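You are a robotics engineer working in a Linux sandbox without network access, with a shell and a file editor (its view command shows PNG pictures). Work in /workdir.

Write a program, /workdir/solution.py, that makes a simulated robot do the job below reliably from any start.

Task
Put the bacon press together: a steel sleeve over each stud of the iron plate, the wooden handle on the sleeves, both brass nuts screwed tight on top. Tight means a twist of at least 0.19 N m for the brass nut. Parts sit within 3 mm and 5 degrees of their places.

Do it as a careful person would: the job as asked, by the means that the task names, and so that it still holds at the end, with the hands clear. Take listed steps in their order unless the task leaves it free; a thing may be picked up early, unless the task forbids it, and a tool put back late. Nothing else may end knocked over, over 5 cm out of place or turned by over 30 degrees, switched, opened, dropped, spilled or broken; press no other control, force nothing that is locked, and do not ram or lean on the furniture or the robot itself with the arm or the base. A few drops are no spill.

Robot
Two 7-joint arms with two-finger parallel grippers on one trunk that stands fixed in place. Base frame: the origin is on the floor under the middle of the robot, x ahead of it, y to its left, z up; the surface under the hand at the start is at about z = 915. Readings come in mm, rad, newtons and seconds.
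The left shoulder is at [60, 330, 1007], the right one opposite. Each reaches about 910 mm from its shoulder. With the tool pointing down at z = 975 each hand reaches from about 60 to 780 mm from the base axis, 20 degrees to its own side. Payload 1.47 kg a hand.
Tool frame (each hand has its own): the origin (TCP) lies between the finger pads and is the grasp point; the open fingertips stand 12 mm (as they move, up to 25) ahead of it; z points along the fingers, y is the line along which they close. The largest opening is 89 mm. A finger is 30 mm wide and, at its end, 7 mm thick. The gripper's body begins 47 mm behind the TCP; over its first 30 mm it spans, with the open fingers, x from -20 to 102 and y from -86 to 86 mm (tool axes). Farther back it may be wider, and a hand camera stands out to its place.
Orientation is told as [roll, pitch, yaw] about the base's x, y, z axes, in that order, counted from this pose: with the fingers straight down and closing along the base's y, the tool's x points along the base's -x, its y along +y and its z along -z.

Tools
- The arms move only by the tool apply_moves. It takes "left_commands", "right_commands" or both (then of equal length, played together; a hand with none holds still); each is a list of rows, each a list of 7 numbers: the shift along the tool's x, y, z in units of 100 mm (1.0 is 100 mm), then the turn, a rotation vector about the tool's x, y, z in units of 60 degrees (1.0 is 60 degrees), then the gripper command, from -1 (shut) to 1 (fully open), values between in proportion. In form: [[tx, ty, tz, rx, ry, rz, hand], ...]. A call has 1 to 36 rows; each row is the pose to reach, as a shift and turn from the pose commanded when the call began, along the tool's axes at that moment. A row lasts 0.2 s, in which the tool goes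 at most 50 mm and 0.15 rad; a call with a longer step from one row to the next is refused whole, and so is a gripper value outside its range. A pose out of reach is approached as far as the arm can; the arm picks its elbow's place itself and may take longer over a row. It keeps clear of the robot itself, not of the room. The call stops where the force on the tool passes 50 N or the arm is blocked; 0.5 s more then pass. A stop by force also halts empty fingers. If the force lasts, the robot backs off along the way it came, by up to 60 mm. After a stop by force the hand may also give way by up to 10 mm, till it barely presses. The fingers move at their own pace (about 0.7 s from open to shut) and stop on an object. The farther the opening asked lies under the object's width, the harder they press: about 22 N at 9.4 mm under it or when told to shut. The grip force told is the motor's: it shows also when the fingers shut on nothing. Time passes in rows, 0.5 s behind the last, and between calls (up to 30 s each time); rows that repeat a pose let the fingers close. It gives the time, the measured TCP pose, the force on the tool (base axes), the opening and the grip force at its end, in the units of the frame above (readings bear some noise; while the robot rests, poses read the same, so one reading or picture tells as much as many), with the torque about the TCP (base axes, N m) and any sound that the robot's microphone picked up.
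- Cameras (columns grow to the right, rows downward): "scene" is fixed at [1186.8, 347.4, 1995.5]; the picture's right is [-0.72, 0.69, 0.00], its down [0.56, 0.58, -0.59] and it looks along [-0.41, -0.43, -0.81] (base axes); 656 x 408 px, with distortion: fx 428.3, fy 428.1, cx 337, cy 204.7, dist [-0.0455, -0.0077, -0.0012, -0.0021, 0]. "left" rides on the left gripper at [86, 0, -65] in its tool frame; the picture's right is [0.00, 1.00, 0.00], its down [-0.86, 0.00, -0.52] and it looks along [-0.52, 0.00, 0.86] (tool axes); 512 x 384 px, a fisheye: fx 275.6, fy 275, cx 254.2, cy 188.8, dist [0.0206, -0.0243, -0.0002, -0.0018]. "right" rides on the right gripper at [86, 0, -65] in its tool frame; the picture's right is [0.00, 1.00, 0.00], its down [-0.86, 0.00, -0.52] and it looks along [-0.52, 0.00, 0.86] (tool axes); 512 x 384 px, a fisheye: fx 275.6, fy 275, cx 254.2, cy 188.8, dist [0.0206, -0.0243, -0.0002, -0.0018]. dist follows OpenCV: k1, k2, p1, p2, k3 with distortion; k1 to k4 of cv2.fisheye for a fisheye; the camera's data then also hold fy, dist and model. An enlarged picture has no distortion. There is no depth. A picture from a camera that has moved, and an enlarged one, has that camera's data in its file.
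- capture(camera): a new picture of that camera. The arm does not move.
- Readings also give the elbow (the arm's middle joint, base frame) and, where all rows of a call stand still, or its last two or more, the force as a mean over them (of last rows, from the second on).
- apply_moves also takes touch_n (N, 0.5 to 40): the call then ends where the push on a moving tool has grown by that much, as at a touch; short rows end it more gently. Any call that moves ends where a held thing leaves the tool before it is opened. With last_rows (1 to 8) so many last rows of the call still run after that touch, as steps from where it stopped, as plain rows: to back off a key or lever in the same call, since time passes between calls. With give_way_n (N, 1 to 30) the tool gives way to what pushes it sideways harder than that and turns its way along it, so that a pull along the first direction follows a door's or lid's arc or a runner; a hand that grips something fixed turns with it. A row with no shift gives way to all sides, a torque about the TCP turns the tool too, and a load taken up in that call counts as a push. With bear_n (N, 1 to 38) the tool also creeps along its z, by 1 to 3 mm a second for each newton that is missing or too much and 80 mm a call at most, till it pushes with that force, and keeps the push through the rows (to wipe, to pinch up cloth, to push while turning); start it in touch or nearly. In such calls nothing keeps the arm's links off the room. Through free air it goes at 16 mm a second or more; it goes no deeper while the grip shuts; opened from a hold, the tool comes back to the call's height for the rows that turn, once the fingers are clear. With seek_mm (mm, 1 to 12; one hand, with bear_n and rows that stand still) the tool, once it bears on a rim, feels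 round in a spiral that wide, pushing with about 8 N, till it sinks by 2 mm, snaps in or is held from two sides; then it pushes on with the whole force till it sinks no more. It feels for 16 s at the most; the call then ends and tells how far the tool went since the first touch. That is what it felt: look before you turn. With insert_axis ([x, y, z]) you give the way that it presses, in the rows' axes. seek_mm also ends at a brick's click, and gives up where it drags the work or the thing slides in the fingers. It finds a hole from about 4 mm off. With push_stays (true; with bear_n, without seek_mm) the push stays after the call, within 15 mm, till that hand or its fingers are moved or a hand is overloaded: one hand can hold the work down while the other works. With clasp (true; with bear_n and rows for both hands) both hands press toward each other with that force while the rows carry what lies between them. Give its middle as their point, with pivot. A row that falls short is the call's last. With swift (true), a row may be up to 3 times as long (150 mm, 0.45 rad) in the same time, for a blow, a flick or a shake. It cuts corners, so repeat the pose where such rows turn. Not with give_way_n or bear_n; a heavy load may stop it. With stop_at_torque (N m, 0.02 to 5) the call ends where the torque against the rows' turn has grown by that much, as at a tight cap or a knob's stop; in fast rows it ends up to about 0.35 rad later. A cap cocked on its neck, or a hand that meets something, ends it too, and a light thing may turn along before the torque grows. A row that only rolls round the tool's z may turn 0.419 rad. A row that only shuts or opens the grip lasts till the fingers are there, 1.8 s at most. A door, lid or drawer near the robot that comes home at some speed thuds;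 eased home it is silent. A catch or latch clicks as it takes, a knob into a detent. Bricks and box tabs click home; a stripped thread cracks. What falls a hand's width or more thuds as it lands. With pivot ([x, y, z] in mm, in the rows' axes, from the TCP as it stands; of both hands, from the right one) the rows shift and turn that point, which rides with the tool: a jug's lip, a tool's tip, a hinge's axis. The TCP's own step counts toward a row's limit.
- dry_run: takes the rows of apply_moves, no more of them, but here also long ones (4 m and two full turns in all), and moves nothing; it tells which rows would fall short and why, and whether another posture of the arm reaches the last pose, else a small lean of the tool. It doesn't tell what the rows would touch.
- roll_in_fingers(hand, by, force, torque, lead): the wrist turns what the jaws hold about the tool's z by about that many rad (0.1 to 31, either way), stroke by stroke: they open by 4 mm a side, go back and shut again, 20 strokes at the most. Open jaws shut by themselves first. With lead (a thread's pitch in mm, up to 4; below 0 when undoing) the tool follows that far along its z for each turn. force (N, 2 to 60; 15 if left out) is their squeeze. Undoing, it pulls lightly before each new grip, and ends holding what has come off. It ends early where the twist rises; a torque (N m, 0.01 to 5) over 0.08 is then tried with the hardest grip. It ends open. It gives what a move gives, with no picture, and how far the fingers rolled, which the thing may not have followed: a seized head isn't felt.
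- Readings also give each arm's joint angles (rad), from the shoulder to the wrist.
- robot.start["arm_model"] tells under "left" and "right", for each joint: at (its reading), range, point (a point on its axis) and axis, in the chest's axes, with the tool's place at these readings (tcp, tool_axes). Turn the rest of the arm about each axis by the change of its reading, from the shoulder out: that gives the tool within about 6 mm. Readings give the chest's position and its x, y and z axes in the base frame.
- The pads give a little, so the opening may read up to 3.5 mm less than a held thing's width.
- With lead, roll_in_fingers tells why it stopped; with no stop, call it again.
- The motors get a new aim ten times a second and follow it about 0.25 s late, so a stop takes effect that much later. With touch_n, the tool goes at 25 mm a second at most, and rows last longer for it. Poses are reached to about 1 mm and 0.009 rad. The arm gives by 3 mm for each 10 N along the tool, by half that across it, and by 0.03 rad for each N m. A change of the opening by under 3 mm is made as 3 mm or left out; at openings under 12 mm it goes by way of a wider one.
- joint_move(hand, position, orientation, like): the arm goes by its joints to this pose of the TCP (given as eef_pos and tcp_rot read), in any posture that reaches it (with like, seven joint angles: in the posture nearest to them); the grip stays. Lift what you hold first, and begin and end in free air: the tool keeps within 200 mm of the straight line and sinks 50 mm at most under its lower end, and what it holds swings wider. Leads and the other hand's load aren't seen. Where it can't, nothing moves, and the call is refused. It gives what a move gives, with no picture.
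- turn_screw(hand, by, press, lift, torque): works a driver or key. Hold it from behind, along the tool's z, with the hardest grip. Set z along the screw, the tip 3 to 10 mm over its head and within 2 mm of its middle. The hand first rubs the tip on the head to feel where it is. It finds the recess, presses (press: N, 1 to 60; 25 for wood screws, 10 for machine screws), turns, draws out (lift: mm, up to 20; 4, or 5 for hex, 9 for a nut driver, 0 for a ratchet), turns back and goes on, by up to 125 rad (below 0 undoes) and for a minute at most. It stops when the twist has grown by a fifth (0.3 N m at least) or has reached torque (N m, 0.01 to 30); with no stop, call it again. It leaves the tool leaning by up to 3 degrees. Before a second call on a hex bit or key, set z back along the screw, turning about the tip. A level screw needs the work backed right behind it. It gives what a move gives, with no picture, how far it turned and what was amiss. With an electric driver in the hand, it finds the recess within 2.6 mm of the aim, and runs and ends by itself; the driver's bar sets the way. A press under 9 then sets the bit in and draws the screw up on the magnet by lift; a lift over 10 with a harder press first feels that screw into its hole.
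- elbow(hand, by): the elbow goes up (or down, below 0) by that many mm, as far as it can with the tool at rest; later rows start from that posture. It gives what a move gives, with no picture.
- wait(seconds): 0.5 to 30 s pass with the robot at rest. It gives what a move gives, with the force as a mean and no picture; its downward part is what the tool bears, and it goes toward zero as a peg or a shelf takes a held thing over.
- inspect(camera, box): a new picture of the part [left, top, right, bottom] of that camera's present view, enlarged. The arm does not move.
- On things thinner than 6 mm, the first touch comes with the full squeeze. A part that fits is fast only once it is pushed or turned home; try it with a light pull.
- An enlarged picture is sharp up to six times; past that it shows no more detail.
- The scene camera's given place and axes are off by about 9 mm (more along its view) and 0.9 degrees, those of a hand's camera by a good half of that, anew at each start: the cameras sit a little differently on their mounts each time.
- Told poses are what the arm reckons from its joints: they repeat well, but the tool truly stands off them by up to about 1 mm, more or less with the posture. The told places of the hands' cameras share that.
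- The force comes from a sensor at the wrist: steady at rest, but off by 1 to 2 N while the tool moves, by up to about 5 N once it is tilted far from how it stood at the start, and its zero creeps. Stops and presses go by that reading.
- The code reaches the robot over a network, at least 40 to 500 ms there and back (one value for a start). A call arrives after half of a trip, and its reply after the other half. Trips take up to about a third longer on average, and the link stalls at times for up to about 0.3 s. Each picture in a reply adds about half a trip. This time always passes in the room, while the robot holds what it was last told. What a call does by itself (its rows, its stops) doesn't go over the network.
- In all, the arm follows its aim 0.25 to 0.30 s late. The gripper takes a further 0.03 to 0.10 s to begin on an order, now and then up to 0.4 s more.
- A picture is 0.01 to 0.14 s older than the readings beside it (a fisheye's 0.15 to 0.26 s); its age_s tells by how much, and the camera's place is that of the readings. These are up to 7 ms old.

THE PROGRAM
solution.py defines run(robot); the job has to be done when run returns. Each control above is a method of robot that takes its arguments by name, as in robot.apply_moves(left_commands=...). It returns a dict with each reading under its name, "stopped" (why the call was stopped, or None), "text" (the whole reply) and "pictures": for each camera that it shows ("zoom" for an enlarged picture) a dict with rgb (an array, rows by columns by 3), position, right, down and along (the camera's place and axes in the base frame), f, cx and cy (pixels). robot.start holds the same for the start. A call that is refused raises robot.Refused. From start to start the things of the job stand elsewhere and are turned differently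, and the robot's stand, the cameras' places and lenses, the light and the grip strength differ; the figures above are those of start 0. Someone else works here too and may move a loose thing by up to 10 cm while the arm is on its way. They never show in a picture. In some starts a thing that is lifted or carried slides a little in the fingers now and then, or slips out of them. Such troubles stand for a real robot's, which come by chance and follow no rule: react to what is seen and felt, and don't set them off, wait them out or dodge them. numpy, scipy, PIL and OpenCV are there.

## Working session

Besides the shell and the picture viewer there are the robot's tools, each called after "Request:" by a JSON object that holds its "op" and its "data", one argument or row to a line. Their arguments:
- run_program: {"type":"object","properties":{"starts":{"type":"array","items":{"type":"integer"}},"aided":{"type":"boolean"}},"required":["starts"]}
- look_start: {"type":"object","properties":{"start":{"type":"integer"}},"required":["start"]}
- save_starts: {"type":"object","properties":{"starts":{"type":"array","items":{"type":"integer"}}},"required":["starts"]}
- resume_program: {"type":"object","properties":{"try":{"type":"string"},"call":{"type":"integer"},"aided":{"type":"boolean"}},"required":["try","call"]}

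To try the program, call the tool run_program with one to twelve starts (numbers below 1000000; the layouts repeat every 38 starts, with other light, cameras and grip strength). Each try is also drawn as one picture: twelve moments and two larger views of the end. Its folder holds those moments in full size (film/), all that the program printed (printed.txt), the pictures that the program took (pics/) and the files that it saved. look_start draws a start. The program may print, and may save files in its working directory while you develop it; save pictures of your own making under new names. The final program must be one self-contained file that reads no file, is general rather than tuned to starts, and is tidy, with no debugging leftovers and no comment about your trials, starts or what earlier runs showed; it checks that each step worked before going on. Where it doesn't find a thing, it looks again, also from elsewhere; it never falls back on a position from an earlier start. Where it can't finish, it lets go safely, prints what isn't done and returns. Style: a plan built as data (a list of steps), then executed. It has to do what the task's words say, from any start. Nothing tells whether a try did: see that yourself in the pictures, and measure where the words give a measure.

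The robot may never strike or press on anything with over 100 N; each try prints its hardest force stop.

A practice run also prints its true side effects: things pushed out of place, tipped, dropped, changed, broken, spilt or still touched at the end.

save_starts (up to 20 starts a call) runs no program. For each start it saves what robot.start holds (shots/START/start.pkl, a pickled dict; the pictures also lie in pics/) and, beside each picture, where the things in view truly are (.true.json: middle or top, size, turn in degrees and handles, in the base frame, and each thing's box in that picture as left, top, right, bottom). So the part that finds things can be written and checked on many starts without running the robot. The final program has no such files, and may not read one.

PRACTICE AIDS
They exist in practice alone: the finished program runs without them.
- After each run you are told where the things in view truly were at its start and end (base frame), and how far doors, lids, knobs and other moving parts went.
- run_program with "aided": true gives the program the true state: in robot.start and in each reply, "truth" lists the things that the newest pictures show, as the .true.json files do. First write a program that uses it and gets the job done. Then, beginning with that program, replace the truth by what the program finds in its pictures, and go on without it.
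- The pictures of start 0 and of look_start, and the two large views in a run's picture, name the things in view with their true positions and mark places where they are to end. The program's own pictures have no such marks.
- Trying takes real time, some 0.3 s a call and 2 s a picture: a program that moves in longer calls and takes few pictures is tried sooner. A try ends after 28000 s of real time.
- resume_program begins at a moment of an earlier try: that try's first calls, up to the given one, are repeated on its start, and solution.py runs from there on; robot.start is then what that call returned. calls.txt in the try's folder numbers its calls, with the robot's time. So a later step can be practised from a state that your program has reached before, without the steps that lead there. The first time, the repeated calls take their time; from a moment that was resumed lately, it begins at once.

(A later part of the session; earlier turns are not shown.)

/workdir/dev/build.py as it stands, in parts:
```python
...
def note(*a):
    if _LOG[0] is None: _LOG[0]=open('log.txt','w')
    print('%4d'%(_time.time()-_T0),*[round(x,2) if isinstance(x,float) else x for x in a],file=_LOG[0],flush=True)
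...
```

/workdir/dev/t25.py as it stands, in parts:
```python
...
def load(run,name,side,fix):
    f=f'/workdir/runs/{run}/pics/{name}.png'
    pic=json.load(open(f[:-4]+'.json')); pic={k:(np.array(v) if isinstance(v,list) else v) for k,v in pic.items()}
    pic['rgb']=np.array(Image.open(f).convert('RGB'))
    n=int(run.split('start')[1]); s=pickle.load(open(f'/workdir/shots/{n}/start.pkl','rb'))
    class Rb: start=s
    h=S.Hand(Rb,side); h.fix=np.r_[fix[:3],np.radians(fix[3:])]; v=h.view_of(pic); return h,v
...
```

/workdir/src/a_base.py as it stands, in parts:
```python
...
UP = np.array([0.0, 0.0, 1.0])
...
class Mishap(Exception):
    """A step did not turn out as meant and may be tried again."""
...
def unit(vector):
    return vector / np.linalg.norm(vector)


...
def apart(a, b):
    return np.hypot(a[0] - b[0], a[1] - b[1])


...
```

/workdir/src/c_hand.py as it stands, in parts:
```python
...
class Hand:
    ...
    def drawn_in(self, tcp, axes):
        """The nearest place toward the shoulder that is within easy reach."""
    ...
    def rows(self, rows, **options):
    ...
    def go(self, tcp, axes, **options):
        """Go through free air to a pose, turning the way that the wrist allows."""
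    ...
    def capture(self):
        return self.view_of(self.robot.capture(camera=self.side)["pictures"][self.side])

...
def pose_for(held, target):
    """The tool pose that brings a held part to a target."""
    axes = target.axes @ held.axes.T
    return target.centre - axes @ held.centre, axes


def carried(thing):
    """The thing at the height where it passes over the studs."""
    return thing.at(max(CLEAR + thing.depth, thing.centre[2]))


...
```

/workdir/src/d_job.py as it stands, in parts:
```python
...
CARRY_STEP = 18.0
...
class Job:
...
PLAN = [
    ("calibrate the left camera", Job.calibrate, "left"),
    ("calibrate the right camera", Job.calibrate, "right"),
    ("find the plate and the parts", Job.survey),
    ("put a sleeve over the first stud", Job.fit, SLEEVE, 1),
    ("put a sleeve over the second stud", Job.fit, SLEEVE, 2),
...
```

```bash
cd /workdir && cat runs/024_start1/printed.txt | cut -c1-200; grep -n "roll\|nut \[" runs/021_start0/log.txt | grep -v found | cut -c1-220
```

```text
open yaw 139.3 F [-0.1, 0.4, 0.1] Tz 0.0 j7 1.21 [(954.0, -82.0), (993.0, 16.0), (988.0, -26.0)]
back yaw -121.0 F [-0.3, 0.5, -0.1] Tz 0.0 j7 -0.454 [(954.0, -82.0), (993.0, 16.0), (988.0, -26.0)]
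shut yaw -121.0 F [0.6, 0.2, 0.4] Tz -0.01 j7 -0.454 [(954.0, -82.0), (993.0, 16.0), (988.0, -26.0)]
turn yaw 159.1 F [2.3, -0.4, 0.3] Tz 0.01 j7 0.88 [(954.0, -82.0), (993.0, 16.0), (987.0, -105.0)]
turn yaw 155.1 F [2.3, -0.2, 0.4] Tz 0.02 j7 0.946 [(954.0, -82.0), (993.0, 16.0), (987.0, -109.0)]
turn yaw 151.1 F [2.9, -0.2, 0.3] Tz 0.03 j7 1.014 [(954.0, -82.0), (993.0, 16.0), (987.0, -113.0)]
turn yaw 147.2 F [2.8, -0.8, 0.0] Tz 0.04 j7 1.079 [(954.0, -82.0), (993.0, 16.0), (987.0, -117.0)]
turn yaw 142.8 F [2.0, -1.1, 0.1] Tz 0.05 j7 1.152 [(954.0, -82.0), (993.0, 16.0), (987.0, -121.0)]
turn yaw 139.3 F [3.3, 0.0, 0.1] Tz 0.04 j7 1.213 [(954.0, -82.0), (993.0, 16.0), (987.0, -125.0)]
turn yaw 135.1 F [1.5, -0.7, 0.0] Tz 0.02 j7 1.281 [(954.0, -82.0), (993.0, 16.0), (987.0, -125.0)]
turn yaw 131.3 F [-1.0, 0.7, 0.1] Tz 0.03 j7 1.346 [(954.0, -82.0), (993.0, 16.0), (987.0, -126.0)]
turn yaw 127.4 F [0.1, 0.6, 0.1] Tz 0.06 j7 1.41 [(954.0, -82.0), (993.0, 16.0), (987.0, -130.0)]
turn yaw 123.4 F [0.3, 1.2, 0.2] Tz 0.07 j7 1.477 [(954.0, -82.0), (993.0, 16.0), (987.0, -133.0)]
turn yaw 119.4 F [0.1, 1.0, -0.2] Tz 0.1 j7 1.545 [(954.0, -82.0), (993.0, 16.0), (987.0, -136.0)]
turn yaw 115.2 F [-0.1, 0.8, 0.2] Tz 0.12 j7 1.613 [(954.0, -82.0), (993.0, 16.0), (987.0, -140.0)]
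turn yaw 111.6 F [-0.5, -0.2, 0.1] Tz 0.2 j7 1.674 [(954.0, -82.0), (993.0, 16.0), (987.0, -142.0)]
turn yaw 107.6 F [0.6, 0.9, 0.2] Tz 0.14 j7 1.74 [(954.0, -82.0), (993.0, 16.0), (987.0, -145.0)]
turn yaw 103.5 F [-0.9, 0.4, 0.4] Tz 0.19 j7 1.808 [(954.0, -82.0), (993.0, 16.0), (987.0, -148.0)]
turn yaw 99.7 F [-1.4, 1.3, 0.4] Tz 0.2 j7 1.874 [(954.0, -82.0), (993.0, 16.0), (987.0, -149.0)]
turn yaw 95.7 F [-0.7, 1.0, 0.2] Tz 0.25 j7 1.939 [(954.0, -82.0), (993.0, 16.0), (987.0, -149.0)]
open yaw 95.1 F [-0.5, 0.7, 0.2] Tz 0.0 j7 1.95 [(954.0, -82.0), (993.0, 16.0), (987.0, -149.0)]
shut yaw 95.1 F [-0.1, 0.9, 0.2] Tz 0.01 j7 1.95 [(954.0, -82.0), (993.0, 16.0), (987.0, -149.0)]
undo yaw 99.1 F [0.9, 1.1, 0.1] Tz -0.06 j7 1.881 [(954.0, -82.0), (993.0, 16.0), (987.0, -149.0)]
undo yaw 103.0 F [-0.6, 0.2, 0.4] Tz -0.05 j7 1.819 [(954.0, -82.0), (993.0, 16.0), (987.0, -149.0)]
undo yaw 106.9 F [-1.5, 0.1, 0.7] Tz -0.14 j7 1.752 [(954.0, -82.0), (993.0, 16.0), (987.0, -149.0)]
undo yaw 110.6 F [0.9, 0.9, 0.3] Tz -0.24 j7 1.689 [(954.0, -82.0), (993.0, 16.0), (987.0, -146.0)]
undo yaw 114.8 F [1.1, 0.7, 0.0] Tz -0.09 j7 1.621 [(954.0, -82.0), (993.0, 16.0), (987.0, -142.0)]
undo yaw 119.0 F [-0.1, 0.7, 0.3] Tz -0.09 j7 1.55 [(954.0, -82.0), (993.0, 16.0), (987.0, -138.0)]
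undo yaw 122.8 F [-0.5, 0.3, -0.1] Tz -0.06 j7 1.487 [(954.0, -82.0), (993.0, 16.0), (987.0, -134.0)]
undo yaw 127.0 F [-0.7, 0.6, 0.0] Tz -0.05 j7 1.415 [(954.0, -82.0), (993.0, 16.0), (987.0, -130.0)]
open yaw 127.0 F [-0.5, 0.7, 0.0] Tz -0.01 j7 1.415 [(954.0, -82.0), (993.0, 16.0), (987.0, -130.0)]
22:  95 calibrated left nut [422.97  -0.61 922.73] [ 3.32 -1.92 -4.14] [-0.25 -0.26 -0.01] 8 0.09 mount [ 86.41   0.21 -64.38] bias [-0.03 -1.64  0.  ]
44: 197 calibrated right nut [422.04   1.3  922.3 ] [-0.25  2.08  1.55] [-0.05  0.07 -0.08] 8 0.07 mount [ 86.47   0.1  -64.32] bias [-0.    0.63  0.  ]
217: 700  nut [ 550.15   44.45 1000.04] 0.96 0.56 ('TRUE', array([ 2.15, -2.55,  7.04]), 0, -168.0)
221: 774  roll 12.0 0.3 [-1.28  2.11  7.86] [0.01, 0.021, 2.941] 12.01 6 None
222: 777  nut [546.45  52.05 994.5 ] 0.21 -0.06 ('TRUE', array([-1.55,  4.05,  3.5 ]), 0, -136.0)
232: 799  nut [548.83  46.38 991.52] 1.57 1.06 ('TRUE', array([ 0.83, -1.62,  0.52]), 0, -136.0)
239: 878  roll 12.0 0.3 [ 0.34 -0.33 16.98] [0.011, 0.009, 2.93] 12.01 6 None
240: 880  nut [549.48  46.08 990.02] 2.22 1.76 ('TRUE', array([ 1.48, -0.92,  0.02]), 0, -104.0)
244: 949  roll 12.0 0.3 [-0.81  0.48 16.98] [0.002, 0.0, 0.349] 12.01 5 None
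245: 951  nut [548.46  46.56 988.09] 1.87 1.33 ('TRUE', array([-0.54, -1.44,  0.09]), 0, -72.0)
247: 987  roll 12.0 0.3 [-0.29 -0.   22.41] [-0.002, 0.0, 0.415] 2.97 3 the twist at the wrist rose to the torque asked for
251: 997  nut [548.39  46.61 987.27] 1.79 1.23 ('TRUE', array([ 0.39, -1.39,  0.27]), 0, 171.0)
255:1005  nut [570.56 -38.75 993.55] 1.76 1.37 ('TRUE', array([-0.44,  0.25,  0.55]), 0, 112.0)
259:1063  roll 12.0 0.3 [-0.46  0.28 15.45] [0.005, -0.002, 1.332] 12.01 5 None
260:1065  nut [570.1  -38.1  991.16] 2.07 1.57 ('TRUE', array([-0.9 ,  0.9 , -0.84]), 0, 148.0)
262:1134  roll 12.0 0.3 [-0.6  -0.07 18.64] [-0.007, 0.009, 1.902] 12.01 5 None
263:1136  nut [569.23 -37.85 989.08] 1.96 1.44 ('TRUE', array([-0.77,  1.15, -0.92]), 0, -177.0)
265:1225  roll 12.0 0.3 [-0.13 -0.42 20.42] [-0.007, 0.007, 2.47] 12.01 5 None
266:1228  nut [569.45 -38.62 987.44] 2.26 1.73 ('TRUE', array([-0.55,  0.38, -0.56]), 0, -144.0)
271:1287  roll 6.0 0.3 [-0.55 -0.05 22.76] [0.002, 0.005, -2.993] 2.32 4 the twist at the wrist rose to the torque asked for
275:1295  nut [569.6  -39.22 986.67] 2.05 1.54 ('TRUE', array([-0.4 , -0.22, -0.33]), 0, 88.0)
```

```bash
cd /workdir && for f in runs/019_*/log.txt runs/021_*/log.txt runs/025_*/log.txt; do grep -B4 "PRINT.*slipped" $f | grep "mv\|PRINT" | cut -c1-150 | sed "s|^|$(echo $f | cut -d/ -f2) |"; done; grep -h " slid" runs/02[15]_*/log.txt | cut -c1-200
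```

```text
019_start13  266    mv l 13 {'touch_n': 4.0} [623.11  66.39 956.4 ] w 35.9 F [-0.2  0.5 -0.1] T [-0.07 -0.02  0.  ] None
019_start13  270    mv l 5 {} [623.21  66.39 956.8 ] w 18.1 F [0.1 0.6 0.7] T [-0.06 -0.03  0.  ] None
019_start13  275    mv l 7 {} [ 622.51   64.99 1022.8 ] w 0.0 F [-0.6  0.1  0. ] T [-0.03 -0.05  0.  ] stopped in row 5 (left hand): the held thing left the tool;
019_start13  275 PRINT put a sleeve over the first stud: the sleeve slipped out of the left hand
019_start3  424    mv l 5 {} [608.53 191.84 946.2 ] w 28.1 F [-0.1 -0.9  3. ] T [0.08 0.05 0.01] None
019_start3  431    mv l 7 {} [ 609.23  192.14 1036.5 ] w 28.1 F [ 0.2  0.3 -0.3] T [-0.04  0.02  0.  ] None
019_start3  436    mv l 13 {} [ 578.93   95.34 1036.8 ] w 0.0 F [-0.2 -0.4  1. ] T [ 0.06 -0.02  0.01] stopped in row 7 (left hand): the held thing left the tool
019_start3  436 PRINT put the handle on the sleeves: the handle slipped out of the left hand
021_start0  477    mv l 11 {'touch_n': 4.0} [430.77 187.26 942.5 ] w 46.0 0.1 F [-0.2  0.6  0.1] T [-0.1  -0.04  0.01] None
021_start0  481    mv l 5 {} [430.77 187.26 942.6 ] w 28.0 22.7 F [-0.3  0.4  0.3] T [-0.09 -0.05  0.01] None
021_start0  486    mv l 7 {} [ 430.07  186.86 1018.9 ] w 0.0 17.0 F [-0.3  0.3  0. ] T [-0.06 -0.03 -0.01] stopped in row 6 (left hand): the held thing left the 
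021_start0  486 PRINT put the handle on the sleeves: the handle slipped out of the left hand
021_start8  838    mv r 10 {'touch_n': 4.0} [ 565.61 -173.2   945.2 ] w 42.8 0.0 F [ 0.3  0.  -1.1] T [0.04 0.02 0.  ] None
021_start8  841    mv r 5 {} [ 565.61 -173.    945.3 ] w 25.6 27.8 F [ 0.1 -0.3 -1.1] T [0.07 0.   0.  ] None
021_start8  846    mv r 7 {} [ 565.31 -173.7  1010.8 ] w 0.0 22.7 F [ 0.4 -0.1 -0.8] T [0.04 0.05 0.01] stopped in row 5 (right hand): the held thing left the to
021_start8  846 PRINT put the first nut on: the nut slipped out of the right hand
025_start12  935    mv l 11 {'touch_n': 4.0} [571.17 255.16 942.8 ] w 46.0 0.0 F [-0.4  0.6  0.1] T [-0.09 -0.06  0.  ] J [ 0.31  0.18 -0.17  1.9   0.03  1.06 -1.
025_start12  939    mv l 5 {} [571.17 255.26 942.9 ] w 27.9 28.2 F [-0.1  0.4  0.1] T [-0.06 -0.03 -0.01] J [ 0.31  0.18 -0.17  1.9   0.03  1.06 -1.81] None
025_start12  944    mv l 7 {} [ 570.57  255.26 1033.9 ] w 0.0 22.4 F [-0.1  0.5  0.1] T [-0.08 -0.02  0.  ] J [ 0.3   0.13 -0.17  1.7   0.02  1.31 -1.8 ] stopped 
025_start12  944 PRINT put the handle on the sleeves: the handle slipped out of the left hand
025_start12 1050    mv l 7 {} [ 544.07  255.46 1034.  ] w 27.9 27.4 F [-0.1  0.7 -0.7] T [-0.09 -0.02  0.  ] J [ 0.11  0.04  0.05  1.8  -0.    1.3   0.86] None
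025_start12 1055    mv l 20 {} [ 535.17  194.16 1034.4 ] w 0.0 22.5 F [-0.1  0.5  0.5] T [-0.09 -0.01  0.  ] J [ 0.16  0.05  0.13  1.78 -0.01  1.3  -0.04] stopped
025_start12 1055 PRINT put the handle on the sleeves: the handle slipped out of the left hand
025_start3  590    mv r 13 {'touch_n': 4.0} [ 483.71 -139.97  957.4 ] w 36.0 0.0 F [ 0.1 -0.3  0.2] T [0.04 0.01 0.  ] J [ 0.29 -0.01  0.13  2.08  0.    1.07 -0.
025_start3  595    mv r 5 {} [ 483.61 -139.97  957.5 ] w 18.0 28.1 F [0.  0.  0.5] T [0.02 0.01 0.  ] J [ 0.29 -0.01  0.13  2.08  0.    1.07 -0.1 ] None
025_start3  603    mv r 7 {} [ 483.61 -141.07 1044.6 ] w 0.0 22.8 F [ 0.4 -0.1  0. ] T [ 0.01  0.04 -0.01] J [ 0.29 -0.05  0.13  1.88  0.01  1.32 -0.11] stopped 
025_start3  603 PRINT put a sleeve over the first stud: the sleeve slipped out of the right hand
025_start7  809    mv l 7 {} [ 514.69  243.15 1047.6 ] w 17.9 27.7 F [-0.4 -0.2 -0.3] T [ 0.02 -0.06  0.01] J [ 0.28 -0.05 -0.08  1.87 -0.01  1.32 -1.11] None
025_start7  811    mv l 14 {} [ 526.39  184.75 1047.2 ] w 0.0 22.5 F [-0.1 -0.1 -0.1] T [ 0.02 -0.01  0.01] J [ 0.33  0.04 -0.02  1.77  0.    1.34 -1.09] stopped
025_start7  811 PRINT put a sleeve over the second stud: the sleeve slipped out of the left hand
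 350  slid [-0.29  0.05 11.43] [ 0.   -0.58 -0.  ] 1.62 ('TRUE', array([-1.03,  1.33, -0.31]), 1, -4.0)
 506  slid [-0.42 -0.01  4.4 ] [ 0.    0.06 -0.  ] 1.9 ('TRUE', array([-0.75,  1.38, -0.88]), 0, -115.0)
1171  slid [-1.68 -0.03  4.19] [ 0.01 -0.99 -0.  ] 1.4 ('TRUE', array([-1.22,  3.32, -2.02]), 0, 85.0)
1247  slid [-1.53  0.05  4.38] [ 0.   -0.16 -0.  ] 1.91 ('TRUE', array([ -60.84, -189.72,   86.18]), 0, -98.0)
1003  slid [-1.66  0.04  1.81] [-0.    0.17 -0.  ] 1.46 ('TRUE', array([-0.15,  0.66, -0.75]), 0, 128.0)
```

```bash
cd /workdir && cat > dev/chaos.py <<'E'
_aim=Job.aim; _left={'sleeve':2,'handle':1,'nut':2}; _rng=[None]
def _chaos_aim(self,hand,seat):
    kind=seat.kind
    if _rng[0] is None: _rng[0]=np.random.default_rng(int(self.robot.start['pictures']['scene']['rgb'].sum())%100000+SEED)
    rng=_rng[0]
    if _left[kind.name]>0 and rng.random()<0.8:
        _left[kind.name]-=1
        tcp,axes=pose_for(hand.held,carried(seat))
        back=unit(np.cross(axes[:,1],UP))
        aside=hand.drawn_in(tcp+(22.0 if kind.round else 42.0)*back+(0 if kind.round else 40*axes[:,1]),axes)
        d=apart(aside,hand.tcp); f=max(0.0,1-rng.uniform(0,130)/d)
        sw=Rotation.from_matrix(axes@hand.axes.T).as_rotvec()
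        try: hand.go(hand.tcp+(aside-hand.tcp)*f,axes if f>0.6 else hand.axes,step=CARRY_STEP)
        except Mishap as e: note('chaos go',str(e)); raise
        note('CHAOS drop',kind.name,hand.load().centre,'seat',seat.centre)
        hand.held=None; hand.grip=np.clip((kind.width+8)/44.5-1,-1,1)
        d=unit(np.r_[(aside-hand.tcp)[:2],0]+1e-3)@hand.axes*0.18
        hand.rows([np.r_[d*k,0,0,0] for k in (0.5,1,1,1)])
        hand.capture(); note('CHAOS now',[(t['name'][-6:],t['centre'],t['tilt']) for t in _TRUTH if kind.name in t['name']])
        raise Mishap('chaos')
    return _aim(self,hand,seat)
Job.aim=_chaos_aim
PLAN[:]=PLAN[:-2]
SEED=0
E
python dev/build.py dev/chaos.py && python -c "import solution"
```

```text
(no output)
```

Request:
{"op": "run_program", "data": {
  "starts": [16,20,21,22,23,25,26,0],
  "aided": true
}}

```text
start 16: the program ran to its end; ended at 788 s after 471 calls; force stops 0; side effects: none; picture: runs/026_start16/film.png
truly, at the start (base frame, mm): cast iron press plate middle [487.0, -66.0, 954.0], turned -92.0 degrees; steel sleeve middle [528.0, -214.0, 933.0], turned 154.0 degrees; steel sleeve middle [481.0, 195.0, 933.0], turned -149.0 degrees; wooden press handle middle [579.0, 147.0, 924.0], turned -48.0 degrees; brass nut middle [573.0, -213.0, 922.0], turned -117.0 degrees; brass nut middle [632.0, -241.0, 922.0], turned -28.0 degrees
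truly, at the end (base frame, mm): cast iron press plate middle [399.0, -68.0, 954.0], turned -67.0 degrees; steel sleeve middle [418.0, -109.0, 944.0], turned -169.0 degrees; steel sleeve middle [382.0, -27.0, 944.0], turned -85.0 degrees; wooden press handle middle [348.0, -38.0, 933.0], turned -68.0 degrees; brass nut middle [573.0, -213.0, 922.0], turned -117.0 degrees; brass nut middle [632.0, -241.0, 922.0], turned -28.0 degrees
put a sleeve over the second stud: chaos
put a sleeve over the second stud: chaos
put the handle on the sleeves: chaos
put the handle on the sleeves: the fingers met something on their way to the handle
put the handle on the sleeves: the fingers met something on their way to the handle
put the handle on the sleeves: the fingers met something on their way to the handle
put the handle on the sleeves: the fingers met something on their way to the handle
put the handle on the sleeves: the fingers met something on their way to the handle
Not done: put the handle on the sleeves; put the first nut on; put the second nut on

start 20: the program ran to its end; ended at 904 s after 536 calls; force stops 0; side effects: none; picture: runs/026_start20/film.png
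truly, at the start (base frame, mm): cast iron press plate middle [605.0, -51.0, 954.0], turned -92.0 degrees; steel sleeve middle [625.0, 101.0, 933.0], turned 113.0 degrees; steel sleeve middle [657.0, 169.0, 933.0], turned -157.0 degrees; wooden press handle middle [528.0, 155.0, 924.0], turned -72.0 degrees; brass nut middle [699.0, -170.0, 922.0], turned -24.0 degrees; brass nut middle [541.0, -243.0, 922.0], turned 107.0 degrees
truly, at the end (base frame, mm): cast iron press plate middle [610.0, -29.0, 954.0], turned -94.0 degrees; steel sleeve middle [613.0, 16.0, 944.0], turned 93.0 degrees; steel sleeve middle [607.0, -75.0, 944.0], turned -179.0 degrees; wooden press handle middle [610.0, -28.0, 971.0], turned -93.0 degrees; brass nut middle [613.0, 16.0, 993.0], turned -6.0 degrees; brass nut middle [607.0, -74.0, 993.0], turned 101.0 degrees
put a sleeve over the first stud: chaos
put the handle on the sleeves: chaos
put the handle on the sleeves: the stud is not where it was
put the handle on the sleeves: the stud is not where it was
put the first nut on: chaos
put the first nut on: chaos
The press is assembled and both nuts are tight.

start 21: the program ran to its end; ended at 606 s after 372 calls; force stops 2, the hardest at 50 N; side effects: none; picture: runs/026_start21/film.png
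truly, at the start (base frame, mm): cast iron press plate middle [557.0, 18.0, 954.0], turned -81.0 degrees; steel sleeve middle [568.0, -115.0, 933.0], turned 180.0 degrees; steel sleeve middle [623.0, 277.0, 933.0], turned 99.0 degrees; wooden press handle middle [527.0, 208.0, 924.0], turned -72.0 degrees; brass nut middle [548.0, -185.0, 922.0], turned -175.0 degrees; brass nut middle [362.0, 107.0, 922.0], turned 45.0 degrees
truly, at the end (base frame, mm): cast iron press plate middle [545.0, 16.0, 954.0], turned -79.0 degrees; steel sleeve middle [554.0, -28.0, 944.0], turned -147.0 degrees; steel sleeve middle [537.0, 60.0, 944.0], turned 76.0 degrees; wooden press handle middle [499.0, 54.0, 933.0], turned -78.0 degrees; brass nut middle [548.0, -185.0, 922.0], turned -175.0 degrees; brass nut middle [362.0, 107.0, 922.0], turned 45.0 degrees
put a sleeve over the first stud: chaos
put a sleeve over the second stud: chaos
put the handle on the sleeves: chaos
put the handle on the sleeves: the fingers met something on their way to the handle
put the handle on the sleeves: the fingers met something on their way to the handle
put the handle on the sleeves: the fingers met something on their way to the handle
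put the handle on the sleeves: the fingers met something on their way to the handle
put the handle on the sleeves: the fingers met something on their way to the handle
Not done: put the handle on the sleeves; put the first nut on; put the second nut on

start 22: the program ran to its end; ended at 1008 s after 605 calls; force stops 0; side effects: press nut on the floor; picture: runs/026_start22/film.png
truly, at the start (base frame, mm): cast iron press plate middle [498.0, 90.0, 954.0], turned -95.0 degrees; steel sleeve middle [527.0, 217.0, 933.0], turned -102.0 degrees; steel sleeve middle [342.0, 148.0, 933.0], turned -58.0 degrees; wooden press handle middle [493.0, 309.0, 924.0], turned -116.0 degrees; brass nut middle [569.0, -36.0, 922.0], turned 167.0 degrees; brass nut middle [492.0, -161.0, 922.0], turned -147.0 degrees
truly, at the end (base frame, mm): cast iron press plate middle [498.0, 90.0, 954.0], turned -95.0 degrees; steel sleeve middle [495.0, 45.0, 944.0], turned -109.0 degrees; steel sleeve middle [502.0, 134.0, 944.0], turned -76.0 degrees; wooden press handle middle [499.0, 90.0, 971.0], turned -96.0 degrees; brass nut middle [494.0, 45.0, 987.0], turned -128.0 degrees
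put a sleeve over the first stud: chaos
put a sleeve over the first stud: chaos
put the first nut on: chaos
put the first nut on: chaos
put the first nut on: the nut is no longer where it was
put the first nut on: the nut is not to be seen at its seat
put the first nut on: the nut is no longer where it was
put the first nut on: the nut is no longer where it was
Not done: put the first nut on; put the second nut on

start 23: the program ran to its end; ended at 932 s after 587 calls; force stops 0; side effects: none; picture: runs/026_start23/film.png
truly, at the start (base frame, mm): cast iron press plate middle [614.0, 7.0, 954.0], turned -88.0 degrees; steel sleeve middle [462.0, 68.0, 933.0], turned 30.0 degrees; steel sleeve middle [513.0, -140.0, 933.0], turned -41.0 degrees; wooden press handle middle [489.0, 208.0, 924.0], turned -106.0 degrees; brass nut middle [466.0, -151.0, 922.0], turned -11.0 degrees; brass nut middle [605.0, -216.0, 922.0], turned 68.0 degrees
truly, at the end (base frame, mm): cast iron press plate middle [614.0, 7.0, 954.0], turned -88.0 degrees; steel sleeve middle [613.0, 52.0, 944.0], turned 69.0 degrees; steel sleeve middle [616.0, -38.0, 944.0], turned -38.0 degrees; wooden press handle middle [528.0, 67.0, 929.0], turned -83.0 degrees; brass nut middle [466.0, -151.0, 922.0], turned -11.0 degrees; brass nut middle [605.0, -216.0, 922.0], turned 68.0 degrees
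put a sleeve over the first stud: chaos
put a sleeve over the second stud: the sleeve slipped out of the left hand
put a sleeve over the second stud: chaos
put the handle on the sleeves: chaos
put the handle on the sleeves: the handle slipped out of the left hand
put the handle on the sleeves: no handle is in sight and within reach
put the handle on the sleeves: no handle is in sight and within reach
put the handle on the sleeves: no handle is in sight and within reach
put the handle on the sleeves: no handle is in sight and within reach
Not done: put the handle on the sleeves; put the first nut on; put the second nut on

start 25: the program ran to its end; ended at 659 s after 358 calls; force stops 0; side effects: none; picture: runs/026_start25/film.png
truly, at the start (base frame, mm): cast iron press plate middle [478.0, 43.0, 954.0], turned -97.0 degrees; steel sleeve middle [321.0, 102.0, 933.0], turned -6.0 degrees; steel sleeve middle [574.0, 94.0, 933.0], turned -145.0 degrees; wooden press handle middle [446.0, 230.0, 924.0], turned -112.0 degrees; brass nut middle [305.0, -18.0, 922.0], turned 163.0 degrees; brass nut middle [404.0, -219.0, 922.0], turned -171.0 degrees
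truly, at the end (base frame, mm): cast iron press plate middle [416.0, 53.0, 954.0], turned -85.0 degrees; steel sleeve middle [413.0, 97.0, 944.0], turned 14.0 degrees; steel sleeve middle [420.0, 8.0, 944.0], turned 53.0 degrees; wooden press handle middle [377.0, 88.0, 933.0], turned -85.0 degrees; brass nut middle [305.0, -18.0, 922.0], turned 163.0 degrees; brass nut middle [404.0, -219.0, 922.0], turned -171.0 degrees
put a sleeve over the first stud: chaos
put a sleeve over the first stud: chaos
put a sleeve over the second stud: the sleeve slipped out of the right hand
put a sleeve over the second stud: the sleeve is no longer where it was
put the handle on the sleeves: chaos
put the handle on the sleeves: the fingers met something on their way to the handle
put the handle on the sleeves: the fingers met something on their way to the handle
put the handle on the sleeves: the fingers met something on their way to the handle
put the handle on the sleeves: the fingers met something on their way to the handle
put the handle on the sleeves: the fingers met something on their way to the handle
Not done: put the handle on the sleeves; put the first nut on; put the second nut on

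start 26: the program ran to its end; ended at 788 s after 477 calls; force stops 0; side effects: none; picture: runs/026_start26/film.png
truly, at the start (base frame, mm): cast iron press plate middle [507.0, -94.0, 954.0], turned -89.0 degrees; steel sleeve middle [409.0, 85.0, 933.0], turned 120.0 degrees; steel sleeve middle [495.0, 215.0, 933.0], turned 71.0 degrees; wooden press handle middle [479.0, 89.0, 924.0], turned -84.0 degrees; brass nut middle [394.0, 7.0, 922.0], turned 137.0 degrees; brass nut middle [630.0, -224.0, 922.0], turned -101.0 degrees
truly, at the end (base frame, mm): cast iron press plate middle [507.0, -94.0, 954.0], turned -89.0 degrees; steel sleeve middle [508.0, -139.0, 944.0], turned 173.0 degrees; steel sleeve middle [507.0, -49.0, 944.0], turned 33.0 degrees; wooden press handle middle [464.0, -52.0, 933.0], turned -88.0 degrees; brass nut middle [394.0, 7.0, 922.0], turned 137.0 degrees; brass nut middle [630.0, -224.0, 922.0], turned -101.0 degrees
put a sleeve over the first stud: chaos
put a sleeve over the first stud: chaos
put a sleeve over the second stud: the fingers met something on their way to the sleeve
put the handle on the sleeves: the handle slipped out of the left hand
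put the handle on the sleeves: chaos
put the handle on the sleeves: the fingers met something on their way to the handle
put the handle on the sleeves: the fingers met something on their way to the handle
put the handle on the sleeves: the fingers met something on their way to the handle
put the handle on the sleeves: the fingers met something on their way to the handle
Not done: put the handle on the sleeves; put the first nut on; put the second nut on

start 0: the program ran to its end; ended at 781 s after 438 calls; force stops 0; side effects: none; picture: runs/026_start0/film.png
truly, at the start (base frame, mm): cast iron press plate middle [560.0, 4.0, 954.0], turned -75.0 degrees; steel sleeve middle [611.0, -143.0, 933.0], turned -43.0 degrees; steel sleeve middle [552.0, 309.0, 933.0], turned -112.0 degrees; wooden press handle middle [430.0, 188.0, 924.0], turned -55.0 degrees; brass nut middle [422.0, 1.0, 922.0], turned -161.0 degrees; brass nut middle [557.0, -210.0, 922.0], turned 96.0 degrees
truly, at the end (base frame, mm): cast iron press plate middle [560.0, 4.0, 954.0], turned -75.0 degrees; steel sleeve middle [563.0, -91.0, 930.0], turned 51.0 degrees; steel sleeve middle [572.0, -39.0, 944.0], turned -163.0 degrees; wooden press handle middle [505.0, 35.0, 933.0], turned -74.0 degrees; brass nut middle [422.0, 1.0, 922.0], turned -161.0 degrees; brass nut middle [557.0, -210.0, 922.0], turned 96.0 degrees
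put a sleeve over the first stud: chaos
put a sleeve over the second stud: chaos
put the handle on the sleeves: chaos
put the handle on the sleeves: the fingers met something on their way to the handle
put the handle on the sleeves: the fingers met something on their way to the handle
put the handle on the sleeves: the fingers met something on their way to the handle
put the handle on the sleeves: the fingers met something on their way to the handle
put the handle on the sleeves: the fingers met something on their way to the handle
Not done: put the handle on the sleeves; put the first nut on; put the second nut on
```

```bash
cd /workdir && for s in 16 21 25; do echo "=========== $s"; grep "CHAOS\|PRINT\|choose\|plate \[\|hover\|set down\|TOUCHED\|SOUGHT\|confirm\|stopped" runs/026_start$s/log.txt | cut -c1-250 | sed 's/T \[.*J \[[^]]*\]//' | head -75; done
```

```text
=========== 16
  22   plate [485.73 -70.24 919.  ] 2.38 2.06
 115   plate [487.45 -66.45 919.  ] 2.35 2.0
 229   plate [484.18 -68.22 919.  ] 2.4 2.02
 375 choose sleeve cost 0.3 right [ 527.96 -213.85  933.  ] hd -180 lean 0.0 -> [ 482.58 -113.19  944.  ] -172
 390  hover [ 530.33 -213.68  934.43] 1.85 1.24 ('TRUE', array([2.33, 0.32, 1.43]), 0, 154.0)
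 441    mv r 11 {'touch_n': 5.0} [ 485.97 -110.2   967.5 ] w 16.5 28.5 F [-0.2  0.   0.1]  stopped in row 11 (right hand): the force on the tool changed by as much as was asked; the c
 449  confirm [1.29 0.06 0.  ] 1.28 0.47 ('TRUE', array([0.5 , 0.38, 0.  ]), 0, 165.0)
 449 choose sleeve cost 0.5 left [478.78 194.63 933.  ] hd -210 lean 0.0 -> [485.78 -23.24 944.  ] 128
 470  hover [479.29 194.74 933.23] 1.94 1.4 ('TRUE', array([-1.71, -0.26,  0.23]), 0, -149.0)
 490 CHAOS drop sleeve [ 476.92  121.76 1024.15] seat [485.78 -23.24 944.  ]
 493 CHAOS now [('sleeve', [486.0, -111.0, 944.0], 0), ('sleeve', [478.0, 120.0, 933.0], 0)]
 493 PRINT put a sleeve over the second stud: chaos
 515   plate [483.85 -68.04 919.  ] 2.31 1.95
 610 choose sleeve cost 0.4 right [476.28 120.05 933.  ] hd -120 lean 0.0 -> [485.32 -23.07 944.  ] -132
 624  hover [479.91 121.2  935.56] 1.46 0.81 ('TRUE', array([1.91, 1.2 , 2.56]), 0, -152.0)
 645 CHAOS drop sleeve [ 474.88   33.37 1023.67] seat [485.32 -23.07 944.  ]
 649 CHAOS now [('sleeve', [486.0, -111.0, 944.0], 0), ('sleeve', [475.0, 34.0, 933.0], 2)]
 649 PRINT put a sleeve over the second stud: chaos
 671   plate [484.09 -67.33 919.  ] 2.16 1.61
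 761 choose sleeve cost 3.0 left [472.06  33.89 933.  ] hd -210 lean 0.0 -> [486.05 -22.38 944.  ] 147
 783  hover [472.82  34.23 933.15] 1.68 1.2 ('TRUE', array([-2.18,  0.23,  0.15]), 0, -110.0)
 839    mv l 12 {'touch_n': 5.0} [487.71 -21.55 967.  ] w 17.6 27.9 F [ 0.1 -0.1  0.3]  stopped in row 12 (left hand): the force on the tool changed by as much as was asked; the commande
 847  confirm [ 0.26 -0.07  0.  ] 1.34 0.62 ('TRUE', array([-1.67, -0.07,  0.  ]), 0, -111.0)
 847 choose handle cost 0.7 left [577.04 146.62 924.  ] hd -228 lean 0.0 -> [484.09 -67.33 971.  ] 87
 858  hover [577.87 147.32 922.57] 2.01 1.47 ('TRUE', array([-1.13,  0.32, -1.43]), 0, -48.0)
 879 CHAOS drop handle [ 452.91  -15.09 1015.35] seat [484.09 -67.33 971.  ]
 883 CHAOS now [('handle', [452.0, -17.0, 933.0], 0)]
 883 PRINT put the handle on the sleeves: chaos
 906   plate [484.02 -68.48 919.  ] 2.15 1.56
 981 choose handle cost 25.6 left [449.8  -18.39 932.  ] hd 86 lean 0.0 -> [484.02 -68.48 971.  ] 88
1004  hover [450.88 -16.94 932.81] 2.09 1.62 ('TRUE', array([-1.12,  0.06, -0.19]), 0, -93.0)
1009    mv l 20 {'touch_n': 4.0} [453.41 -17.25 983.9 ] w 49.3 0.0 F [-3.   0.3  3.5]  stopped in row 1 (left hand): the force on the tool changed by as much as was asked; the command
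1009 PRINT put the handle on the sleeves: the fingers met something on their way to the handle
1035   plate [469.85 -65.44 919.  ] 2.13 1.53
1110 choose handle cost 31.5 left [432.36 -18.17 932.  ] hd -270 lean 0.0 -> [469.85 -65.44 971.  ] 92
1132  hover [432.82 -17.42 933.01] 2.1 1.61 ('TRUE', array([-2.18, -0.42,  0.01]), 0, -90.0)
1137    mv l 18 {'touch_n': 4.0} [433.91 -16.65 980.5 ] w 50.1 0.1 F [-3.5  1.2  3.7]  stopped in row 1 (left hand): the force on the tool changed by as much as was asked; the command
1137 PRINT put the handle on the sleeves: the fingers met something on their way to the handle
1165   plate [454.18 -63.57 919.  ] 2.1 1.53
1247 choose handle cost 31.5 left [414.58 -19.83 932.  ] hd -266 lean 0.0 -> [454.18 -63.57 971.  ] 95
1268  hover [415.55 -18.37 932.96] 2.1 1.61 ('TRUE', array([-1.45,  0.63, -0.04]), 0, -86.0)
1274    mv l 18 {'touch_n': 4.0} [416.61 -17.15 973.6 ] w 50.7 1.0 F [-0.9  1.3  4.6]  stopped in row 5 (left hand): the force on the tool changed by as much as was asked; the command
1274 PRINT put the handle on the sleeves: the fingers met something on their way to the handle
1303   plate [433.76 -63.94 919.  ] 2.15 1.6
1390 choose handle cost 25.5 left [389.83 -24.42 932.  ] hd -260 lean 0.0 -> [433.76 -63.94 971.  ] 101
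1415  hover [391.34 -22.54 933.18] 2.07 1.59 ('TRUE', array([-1.66,  0.46,  0.18]), 0, -80.0)
1420    mv l 16 {'touch_n': 4.0} [392.81 -22.25 979.4 ] w 49.6 0.3 F [-1.2  1.2  3.9]  stopped in row 1 (left hand): the force on the tool changed by as much as was asked; the command
1420 PRINT put the handle on the sleeves: the fingers met something on their way to the handle
1452   plate [416.8  -66.48 919.  ] 2.16 1.63
1537 choose handle cost 31.5 left [369.81 -29.49 932.  ] hd -256 lean 0.0 -> [416.8  -66.48 971.  ] 106
1562  hover [371.38 -28.11 932.53] 2.08 1.62 ('TRUE', array([-1.62, -0.11, -0.47]), 0, -76.0)
1568    mv l 16 {'touch_n': 4.0} [375.81 -27.15 975.8 ] w 50.1 1.0 F [0.6 1.  3. ]  stopped in row 4 (left hand): the force on the tool changed by as much as was asked; the commanded 
1568 PRINT put the handle on the sleeves: the fingers met something on their way to the handle
1586 PRINT Not done: put the handle on the sleeves; put the first nut on; put the second nut on
=========== 21
  19   plate [557.98  14.25 919.  ] 2.38 2.01
 117   plate [559.67  32.55 919.  ] 2.37 1.94
 241   plate [555.83  15.15 919.  ] 2.43 2.06
 333 choose sleeve cost 0.2 right [ 566.27 -115.54  933.  ] hd -165 lean 0.0 -> [563.11 -29.26 944.  ] -161
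 356  hover [ 568.07 -114.33  932.99] 2.03 1.33 ('TRUE', array([ 0.07,  0.67, -0.01]), 0, 180.0)
 377 CHAOS drop sleeve [ 567.21 -115.42 1023.9 ] seat [563.11 -29.26 944.  ]
 381 CHAOS now [('sleeve', [562.0, -102.0, 933.0], 0), ('sleeve', [623.0, 277.0, 933.0], 0)]
 381 PRINT put a sleeve over the first stud: chaos
 406   plate [555.58  14.61 919.  ] 2.41 2.01
 525 choose sleeve cost 0.6 left [622.43 275.15 933.  ] hd -195 lean 0.0 -> [548.33  59.03 944.  ] 139
 539  hover [622.77 274.37 932.79] 2.18 1.59 ('TRUE', array([-0.23, -2.63, -0.21]), 0, 99.0)
 595    mv l 11 {'touch_n': 5.0} [548.54  59.84 967.9 ] w 16.8 28.0 F [0.3 0.5 0.5]  stopped in row 11 (left hand): the force on the tool changed by as much as was asked; the commande
 604  confirm [-0.25 -0.54  0.  ] 1.32 0.53 ('TRUE', array([-0.71, -1.78,  0.  ]), 0, 73.0)
 604 choose sleeve cost 1.8 left [ 560.47 -102.56  933.  ] hd -255 lean 10.0 -> [562.84 -29.8  944.  ] 119
 616  hover [ 561.18 -104.2   933.46] 1.57 0.93 ('TRUE', array([-0.82, -2.2 ,  0.46]), 0, -163.0)
 638 CHAOS drop sleeve [ 555.44  -48.62 1023.75] seat [562.84 -29.8  944.  ]
 642 CHAOS now [('sleeve', [556.0, -47.0, 942.0], 0), ('sleeve', [549.0, 61.0, 944.0], 0)]
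 642 PRINT put a sleeve over the second stud: chaos
 668   plate [556.2   14.97 919.  ] 2.34 1.88
 711 choose sleeve cost 5.1 right [556.11 -48.4  941.  ] hd -105 lean 10.0 -> [563.43 -29.45 944.  ] -101
 724  hover [557.72 -44.77 944.84] 1.73 1.01 ('TRUE', array([1.72, 2.23, 2.84]), 0, -153.0)
 786  confirm [-0.6   1.45  0.  ] 1.57 0.8 ('TRUE', array([0.64, 1.13, 0.  ]), 0, -149.0)
 786 choose handle cost 0.6 left [525.85 206.25 924.  ] hd -252 lean 0.0 -> [556.2   14.97 971.  ] 99
 804  hover [526.14 205.91 923.88] 2.26 1.87 ('TRUE', array([-0.86, -2.09, -0.12]), 0, -72.0)
 822 CHAOS drop handle [ 511.23   54.77 1015.04] seat [556.2   14.97 971.  ]
 826 CHAOS now [('handle', [511.0, 57.0, 933.0], 0)]
 826 PRINT put the handle on the sleeves: chaos
 848   plate [555.81  14.96 919.  ] 2.19 1.6
 881 choose handle cost 25.5 left [510.99  55.17 932.  ] hd -260 lean 0.0 -> [555.81  14.96 971.  ] 99
 903  hover [510.37  55.22 932.27] 2.07 1.58 ('TRUE', array([-0.63, -1.78, -0.73]), 0, -80.0)
 906    mv l 4 {} [508.84  55.94 977.5 ] w 46.0 0.2 F [-0.4 -0.5  1.6]  stopped in row 4 (left hand): the force on the tool passed its limit at 50 N (the readings are from after the s
 906 PRINT put the handle on the sleeves: the fingers met something on their way to the handle
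 935   plate [556.89  15.18 919.  ] 2.17 1.56
 966 choose handle cost 31.5 left [511.64  55.2  932.  ] hd -260 lean 0.0 -> [556.89  15.18 971.  ] 99
 983  hover [511.24  55.21 933.26] 2.08 1.6 ('TRUE', array([-0.76, -1.79,  0.26]), 0, -80.0)
 988    mv l 13 {'touch_n': 4.0} [509.24  55.84 975.3 ] w 46.0 0.0 F [-2.9 -0.7  1.2]  stopped in row 1 (left hand): the force on the tool changed by as much as was asked; the command
 988 PRINT put the handle on the sleeves: the fingers met something on their way to the handle
1016   plate [557.7   15.36 919.  ] 2.21 1.6
1045 choose handle cost 37.5 left [513.01  55.95 932.  ] hd -260 lean 0.0 -> [557.7   15.36 971.  ] 99
1067  hover [512.84  56.09 932.72] 2.07 1.6 ('TRUE', array([-0.16, -1.91, -0.28]), 0, -80.0)
1073    mv l 15 {'touch_n': 4.0} [511.14  54.74 974.5 ] w 46.4 0.0 F [-2.6 -1.4  0.8]  stopped in row 1 (left hand): the force on the tool changed by as much as was asked; the command
1073 PRINT put the handle on the sleeves: the fingers met something on their way to the handle
1101   plate [559.02  14.58 919.  ] 2.17 1.55
1134 choose handle cost 43.5 left [515.29  56.41 932.  ] hd -261 lean 0.0 -> [559.02  14.58 971.  ] 98
1153  hover [514.7   56.02 932.81] 2.11 1.67 ('TRUE', array([-0.3 , -1.98, -0.19]), 0, -81.0)
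1159    mv l 21 {'touch_n': 4.0} [515.24  56.04 981.2 ] w 49.6 0.1 F [-2.2  1.5  4.8]  stopped in row 1 (left hand): the force on the tool changed by as much as was asked; the command
1159 PRINT put the handle on the sleeves: the fingers met something on their way to the handle
1190   plate [544.16  13.16 919.  ] 2.18 1.57
1224 choose handle cost 49.5 left [498.63  52.15 932.  ] hd -258 lean 0.0 -> [544.16  13.16 971.  ] 102
1248  hover [498.1   52.23 932.92] 2.08 1.64 ('TRUE', array([-0.9 , -1.77, -0.08]), 0, -78.0)
1252    mv l 4 {} [495.84  51.74 974.2 ] w 46.0 0.0 F [-2.  -0.1  1.7]  stopped in row 4 (left hand): the force on the tool passed its limit at 50 N (the readings are from after the s
1252 PRINT put the handle on the sleeves: the fingers met something on their way to the handle
1266 PRINT Not done: put the handle on the sleeves; put the first nut on; put the second nut on
=========== 25
  20   plate [478.96  58.89 919.  ] 1.71 1.11
 126   plate [468.29  28.46 919.  ] 2.3 1.93
 243   plate [476.08  43.18 919.  ] 2.46 2.18
 265 choose sleeve cost 0.4 left [318.87 103.42 933.  ] hd -210 lean 0.0 -> [481.85  87.81 944.  ] 163
 280  hover [320.22 103.14 934.38] 1.67 1.15 ('TRUE', array([-0.78,  1.14,  1.38]), 0, -6.0)
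 310 CHAOS drop sleeve [ 412.55   97.49 1024.23] seat [481.85  87.81 944.  ]
 316 CHAOS now [('sleeve', [415.0, 96.0, 933.0], 0), ('sleeve', [574.0, 94.0, 933.0], 0)]
 316 PRINT put a sleeve over the first stud: chaos
 344   plate [476.32  42.9  919.  ] 2.34 1.91
 366 choose sleeve cost 0.5 left [570.58  95.92 933.  ] hd -195 lean 0.0 -> [481.96  87.54 944.  ] 163
 382  hover [572.07  94.81 931.37] 1.78 1.22 ('TRUE', array([-1.93,  0.81, -1.63]), 0, -145.0)
 405 CHAOS drop sleeve [ 548.56   93.81 1023.99] seat [481.96  87.54 944.  ]
 410 CHAOS now [('sleeve', [415.0, 96.0, 933.0], 0), ('sleeve', [592.0, 63.0, 923.0], 90)]
 410 PRINT put a sleeve over the first stud: chaos
 437   plate [476.09  43.56 919.  ] 2.3 1.87
 459 choose sleeve cost 3.0 left [413.04  98.24 933.  ] hd -240 lean 0.0 -> [481.76  88.2  944.  ] 123
 473  hover [413.29  98.29 931.42] 1.72 1.04 ('TRUE', array([-1.71,  2.29, -1.58]), 0, -8.0)
 532    mv l 12 {'touch_n': 5.0} [482.69  89.22 967.7 ] w 17.6 28.3 F [0.  0.2 0.6]  stopped in row 12 (left hand): the force on the tool changed by as much as was asked; the commande
 541  confirm [0.25 0.37 0.  ] 1.31 0.62 ('TRUE', array([-1.47,  1.44,  0.  ]), 0, 1.0)
 541 choose sleeve cost 42.0 right [588.43  65.62 924.  ] hd -1 lean -28.0 -> [370. -60. 933.] -60
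 565  hover [592.43  62.08 923.76] 1.73 1.01 ('TRUE', array([ 0.43, -0.92,  0.76]), 90, -91.0)
 581    mv r 7 {} [ 579.83   62.45 1027.  ] w 0.0 22.7 F [ 0.   0.6 -0.7]  stopped in row 6 (right hand): the held thing left the tool; the commanded pose is now the measured one
 581 PRINT put a sleeve over the second stud: the sleeve slipped out of the right hand
 609   plate [476.1   43.53 919.  ] 2.45 2.11
 629 choose sleeve cost 15.1 right [580.32  32.4  924.  ] hd -243 lean -28.0 -> [370.  60. 933.] 150
 658  hover [585.81  27.79 923.66] 1.29 0.43 ('TRUE', array([ 1.81, -2.21,  0.66]), 90, 28.0)
 658 PRINT put a sleeve over the second stud: the sleeve is no longer where it was
 688   plate [478.42  41.58 919.  ] 2.5 2.1
 746 choose sleeve cost 21.5 right [578.93  25.44 924.  ] hd -240 lean -28.0 -> [370.  60. 933.] 150
 778  hover [585.17  28.93 923.15] 1.91 1.18 ('TRUE', array([ 1.17, -1.07,  0.15]), 90, 28.0)
 819    mv r 21 {'touch_n': 3.5} [351.23  71.85 946.  ] w 16.8 27.5 F [-0.6  0.3  0.7]  stopped in row 16 (right hand): the force on the tool changed by as much as was asked; the comm
 819  set down [-0.09  0.21  1.08]
 853   plate [478.53  42.24 919.  ] 2.53 2.13
 901 choose sleeve cost 0.3 left [370.32  60.39 933.  ] hd -240 lean 0.0 -> [472.93  -2.41 944.  ] 123
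 916  hover [368.61  63.33 931.4 ] 1.66 0.94 ('TRUE', array([-1.39,  2.33, -1.6 ]), 0, 38.0)
 975  confirm [0.46 0.36 0.  ] 1.28 0.53 ('TRUE', array([-0.98,  1.29,  0.  ]), 0, 41.0)
 975 choose handle cost 1.1 left [443.83 230.91 924.  ] hd 68 lean 0.0 -> [478.53  42.24 971.  ] 83
 988  hover [444.04 232.29 921.55] 2.25 1.89 ('TRUE', array([-1.96,  2.29, -2.45]), 0, -112.0)
1010 CHAOS drop handle [ 443.92   89.1  1014.29] seat [478.53  42.24 971.  ]
1014 CHAOS now [('handle', [448.0, 87.0, 933.0], 0)]
1014 PRINT put the handle on the sleeves: chaos
1036   plate [478.57  42.15 919.  ] 2.28 1.68
1044 choose handle cost 25.5 right [448.1   86.12 932.  ] hd -97 lean 0.0 -> [478.57  42.15 971.  ] -97
1055  hover [448.67  85.31 931.36] 2.06 1.6 ('TRUE', array([ 0.67, -1.69, -1.64]), 0, -97.0)
1059    mv r 20 {'touch_n': 4.0} [449.13  85.55 980.6 ] w 49.1 0.4 F [-2.1 -1.7  4.7]  stopped in row 1 (right hand): the force on the tool changed by as much as was asked; the comman
1059 PRINT put the handle on the sleeves: the fingers met something on their way to the handle
1087   plate [462.64  46.44 919.  ] 2.28 1.65
1095 choose handle cost 31.5 right [430.92  88.13 932.  ] hd -94 lean 0.0 -> [462.64  46.44 971.  ] -94
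1107  hover [431.77  87.25 931.53] 2.06 1.62 ('TRUE', array([ 0.77, -1.75, -1.47]), 0, -94.0)
1112    mv r 20 {'touch_n': 4.0} [433.03  86.65 981.9 ] w 50.1 0.0 F [-3.1 -1.9  4.5]  stopped in row 1 (right hand): the force on the tool changed by as much as was asked; the comman
1112 PRINT put the handle on the sleeves: the fingers met something on their way to the handle
1139   plate [449.52  47.93 919.  ] 2.36 1.67
1147 choose handle cost 31.5 right [415.48  88.6  932.  ] hd -92 lean 0.0 -> [449.52  47.93 971.  ] -92
1159  hover [416.42  87.77 931.6 ] 2.06 1.63 ('TRUE', array([ 1.42, -1.23, -1.4 ]), 0, -92.0)
1166    mv r 19 {'touch_n': 4.0} [417.33  87.65 977.8 ] w 50.1 1.3 F [-0.6 -0.3  4.8]  stopped in row 4 (right hand): the force on the tool changed by as much as was asked; the comman
1166 PRINT put the handle on the sleeves: the fingers met something on their way to the handle
1195   plate [432.89  48.5  919.  ] 2.34 1.62
1204 choose handle cost 31.5 left [396.55  87.63 932.  ] hd -268 lean 0.0 -> [432.89  48.5  971.  ] 91
1225  hover [394.19  90.38 931.5 ] 2.29 1.84 ('TRUE', array([-1.81,  2.38, -1.5 ]), 0, -88.0)
1233    mv l 14 {'touch_n': 4.0} [393.69  85.72 982.3 ] w 46.0 0.0 F [-1.5  0.4  1.9]  stopped in row 3 (left hand): the force on the tool changed by as much as was asked; the command
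1233 PRINT put the handle on the sleeves: the fingers met something on their way to the handle
1259   plate [432.97  50.09 919.  ] 2.39 1.7
1268 choose handle cost 37.5 right [397.02  89.23 932.  ] hd -89 lean 0.0 -> [432.97  50.09 971.  ] -89
1279  hover [397.39  88.57 931.28] 2.06 1.57 ('TRUE', array([ 0.39, -1.43, -1.72]), 0, -89.0)
1287    mv r 19 {'touch_n': 4.0} [397.43  88.45 973.8 ] w 50.8 0.9 F [ 0.1 -1.6  5.2]  stopped in row 6 (right hand): the force on the tool changed by as much as was asked; the comman
1287 PRINT put the handle on the sleeves: the fingers met something on their way to the handle
1303 PRINT Not done: put the handle on the sleeves; put the first nut on; put the second nut on
```

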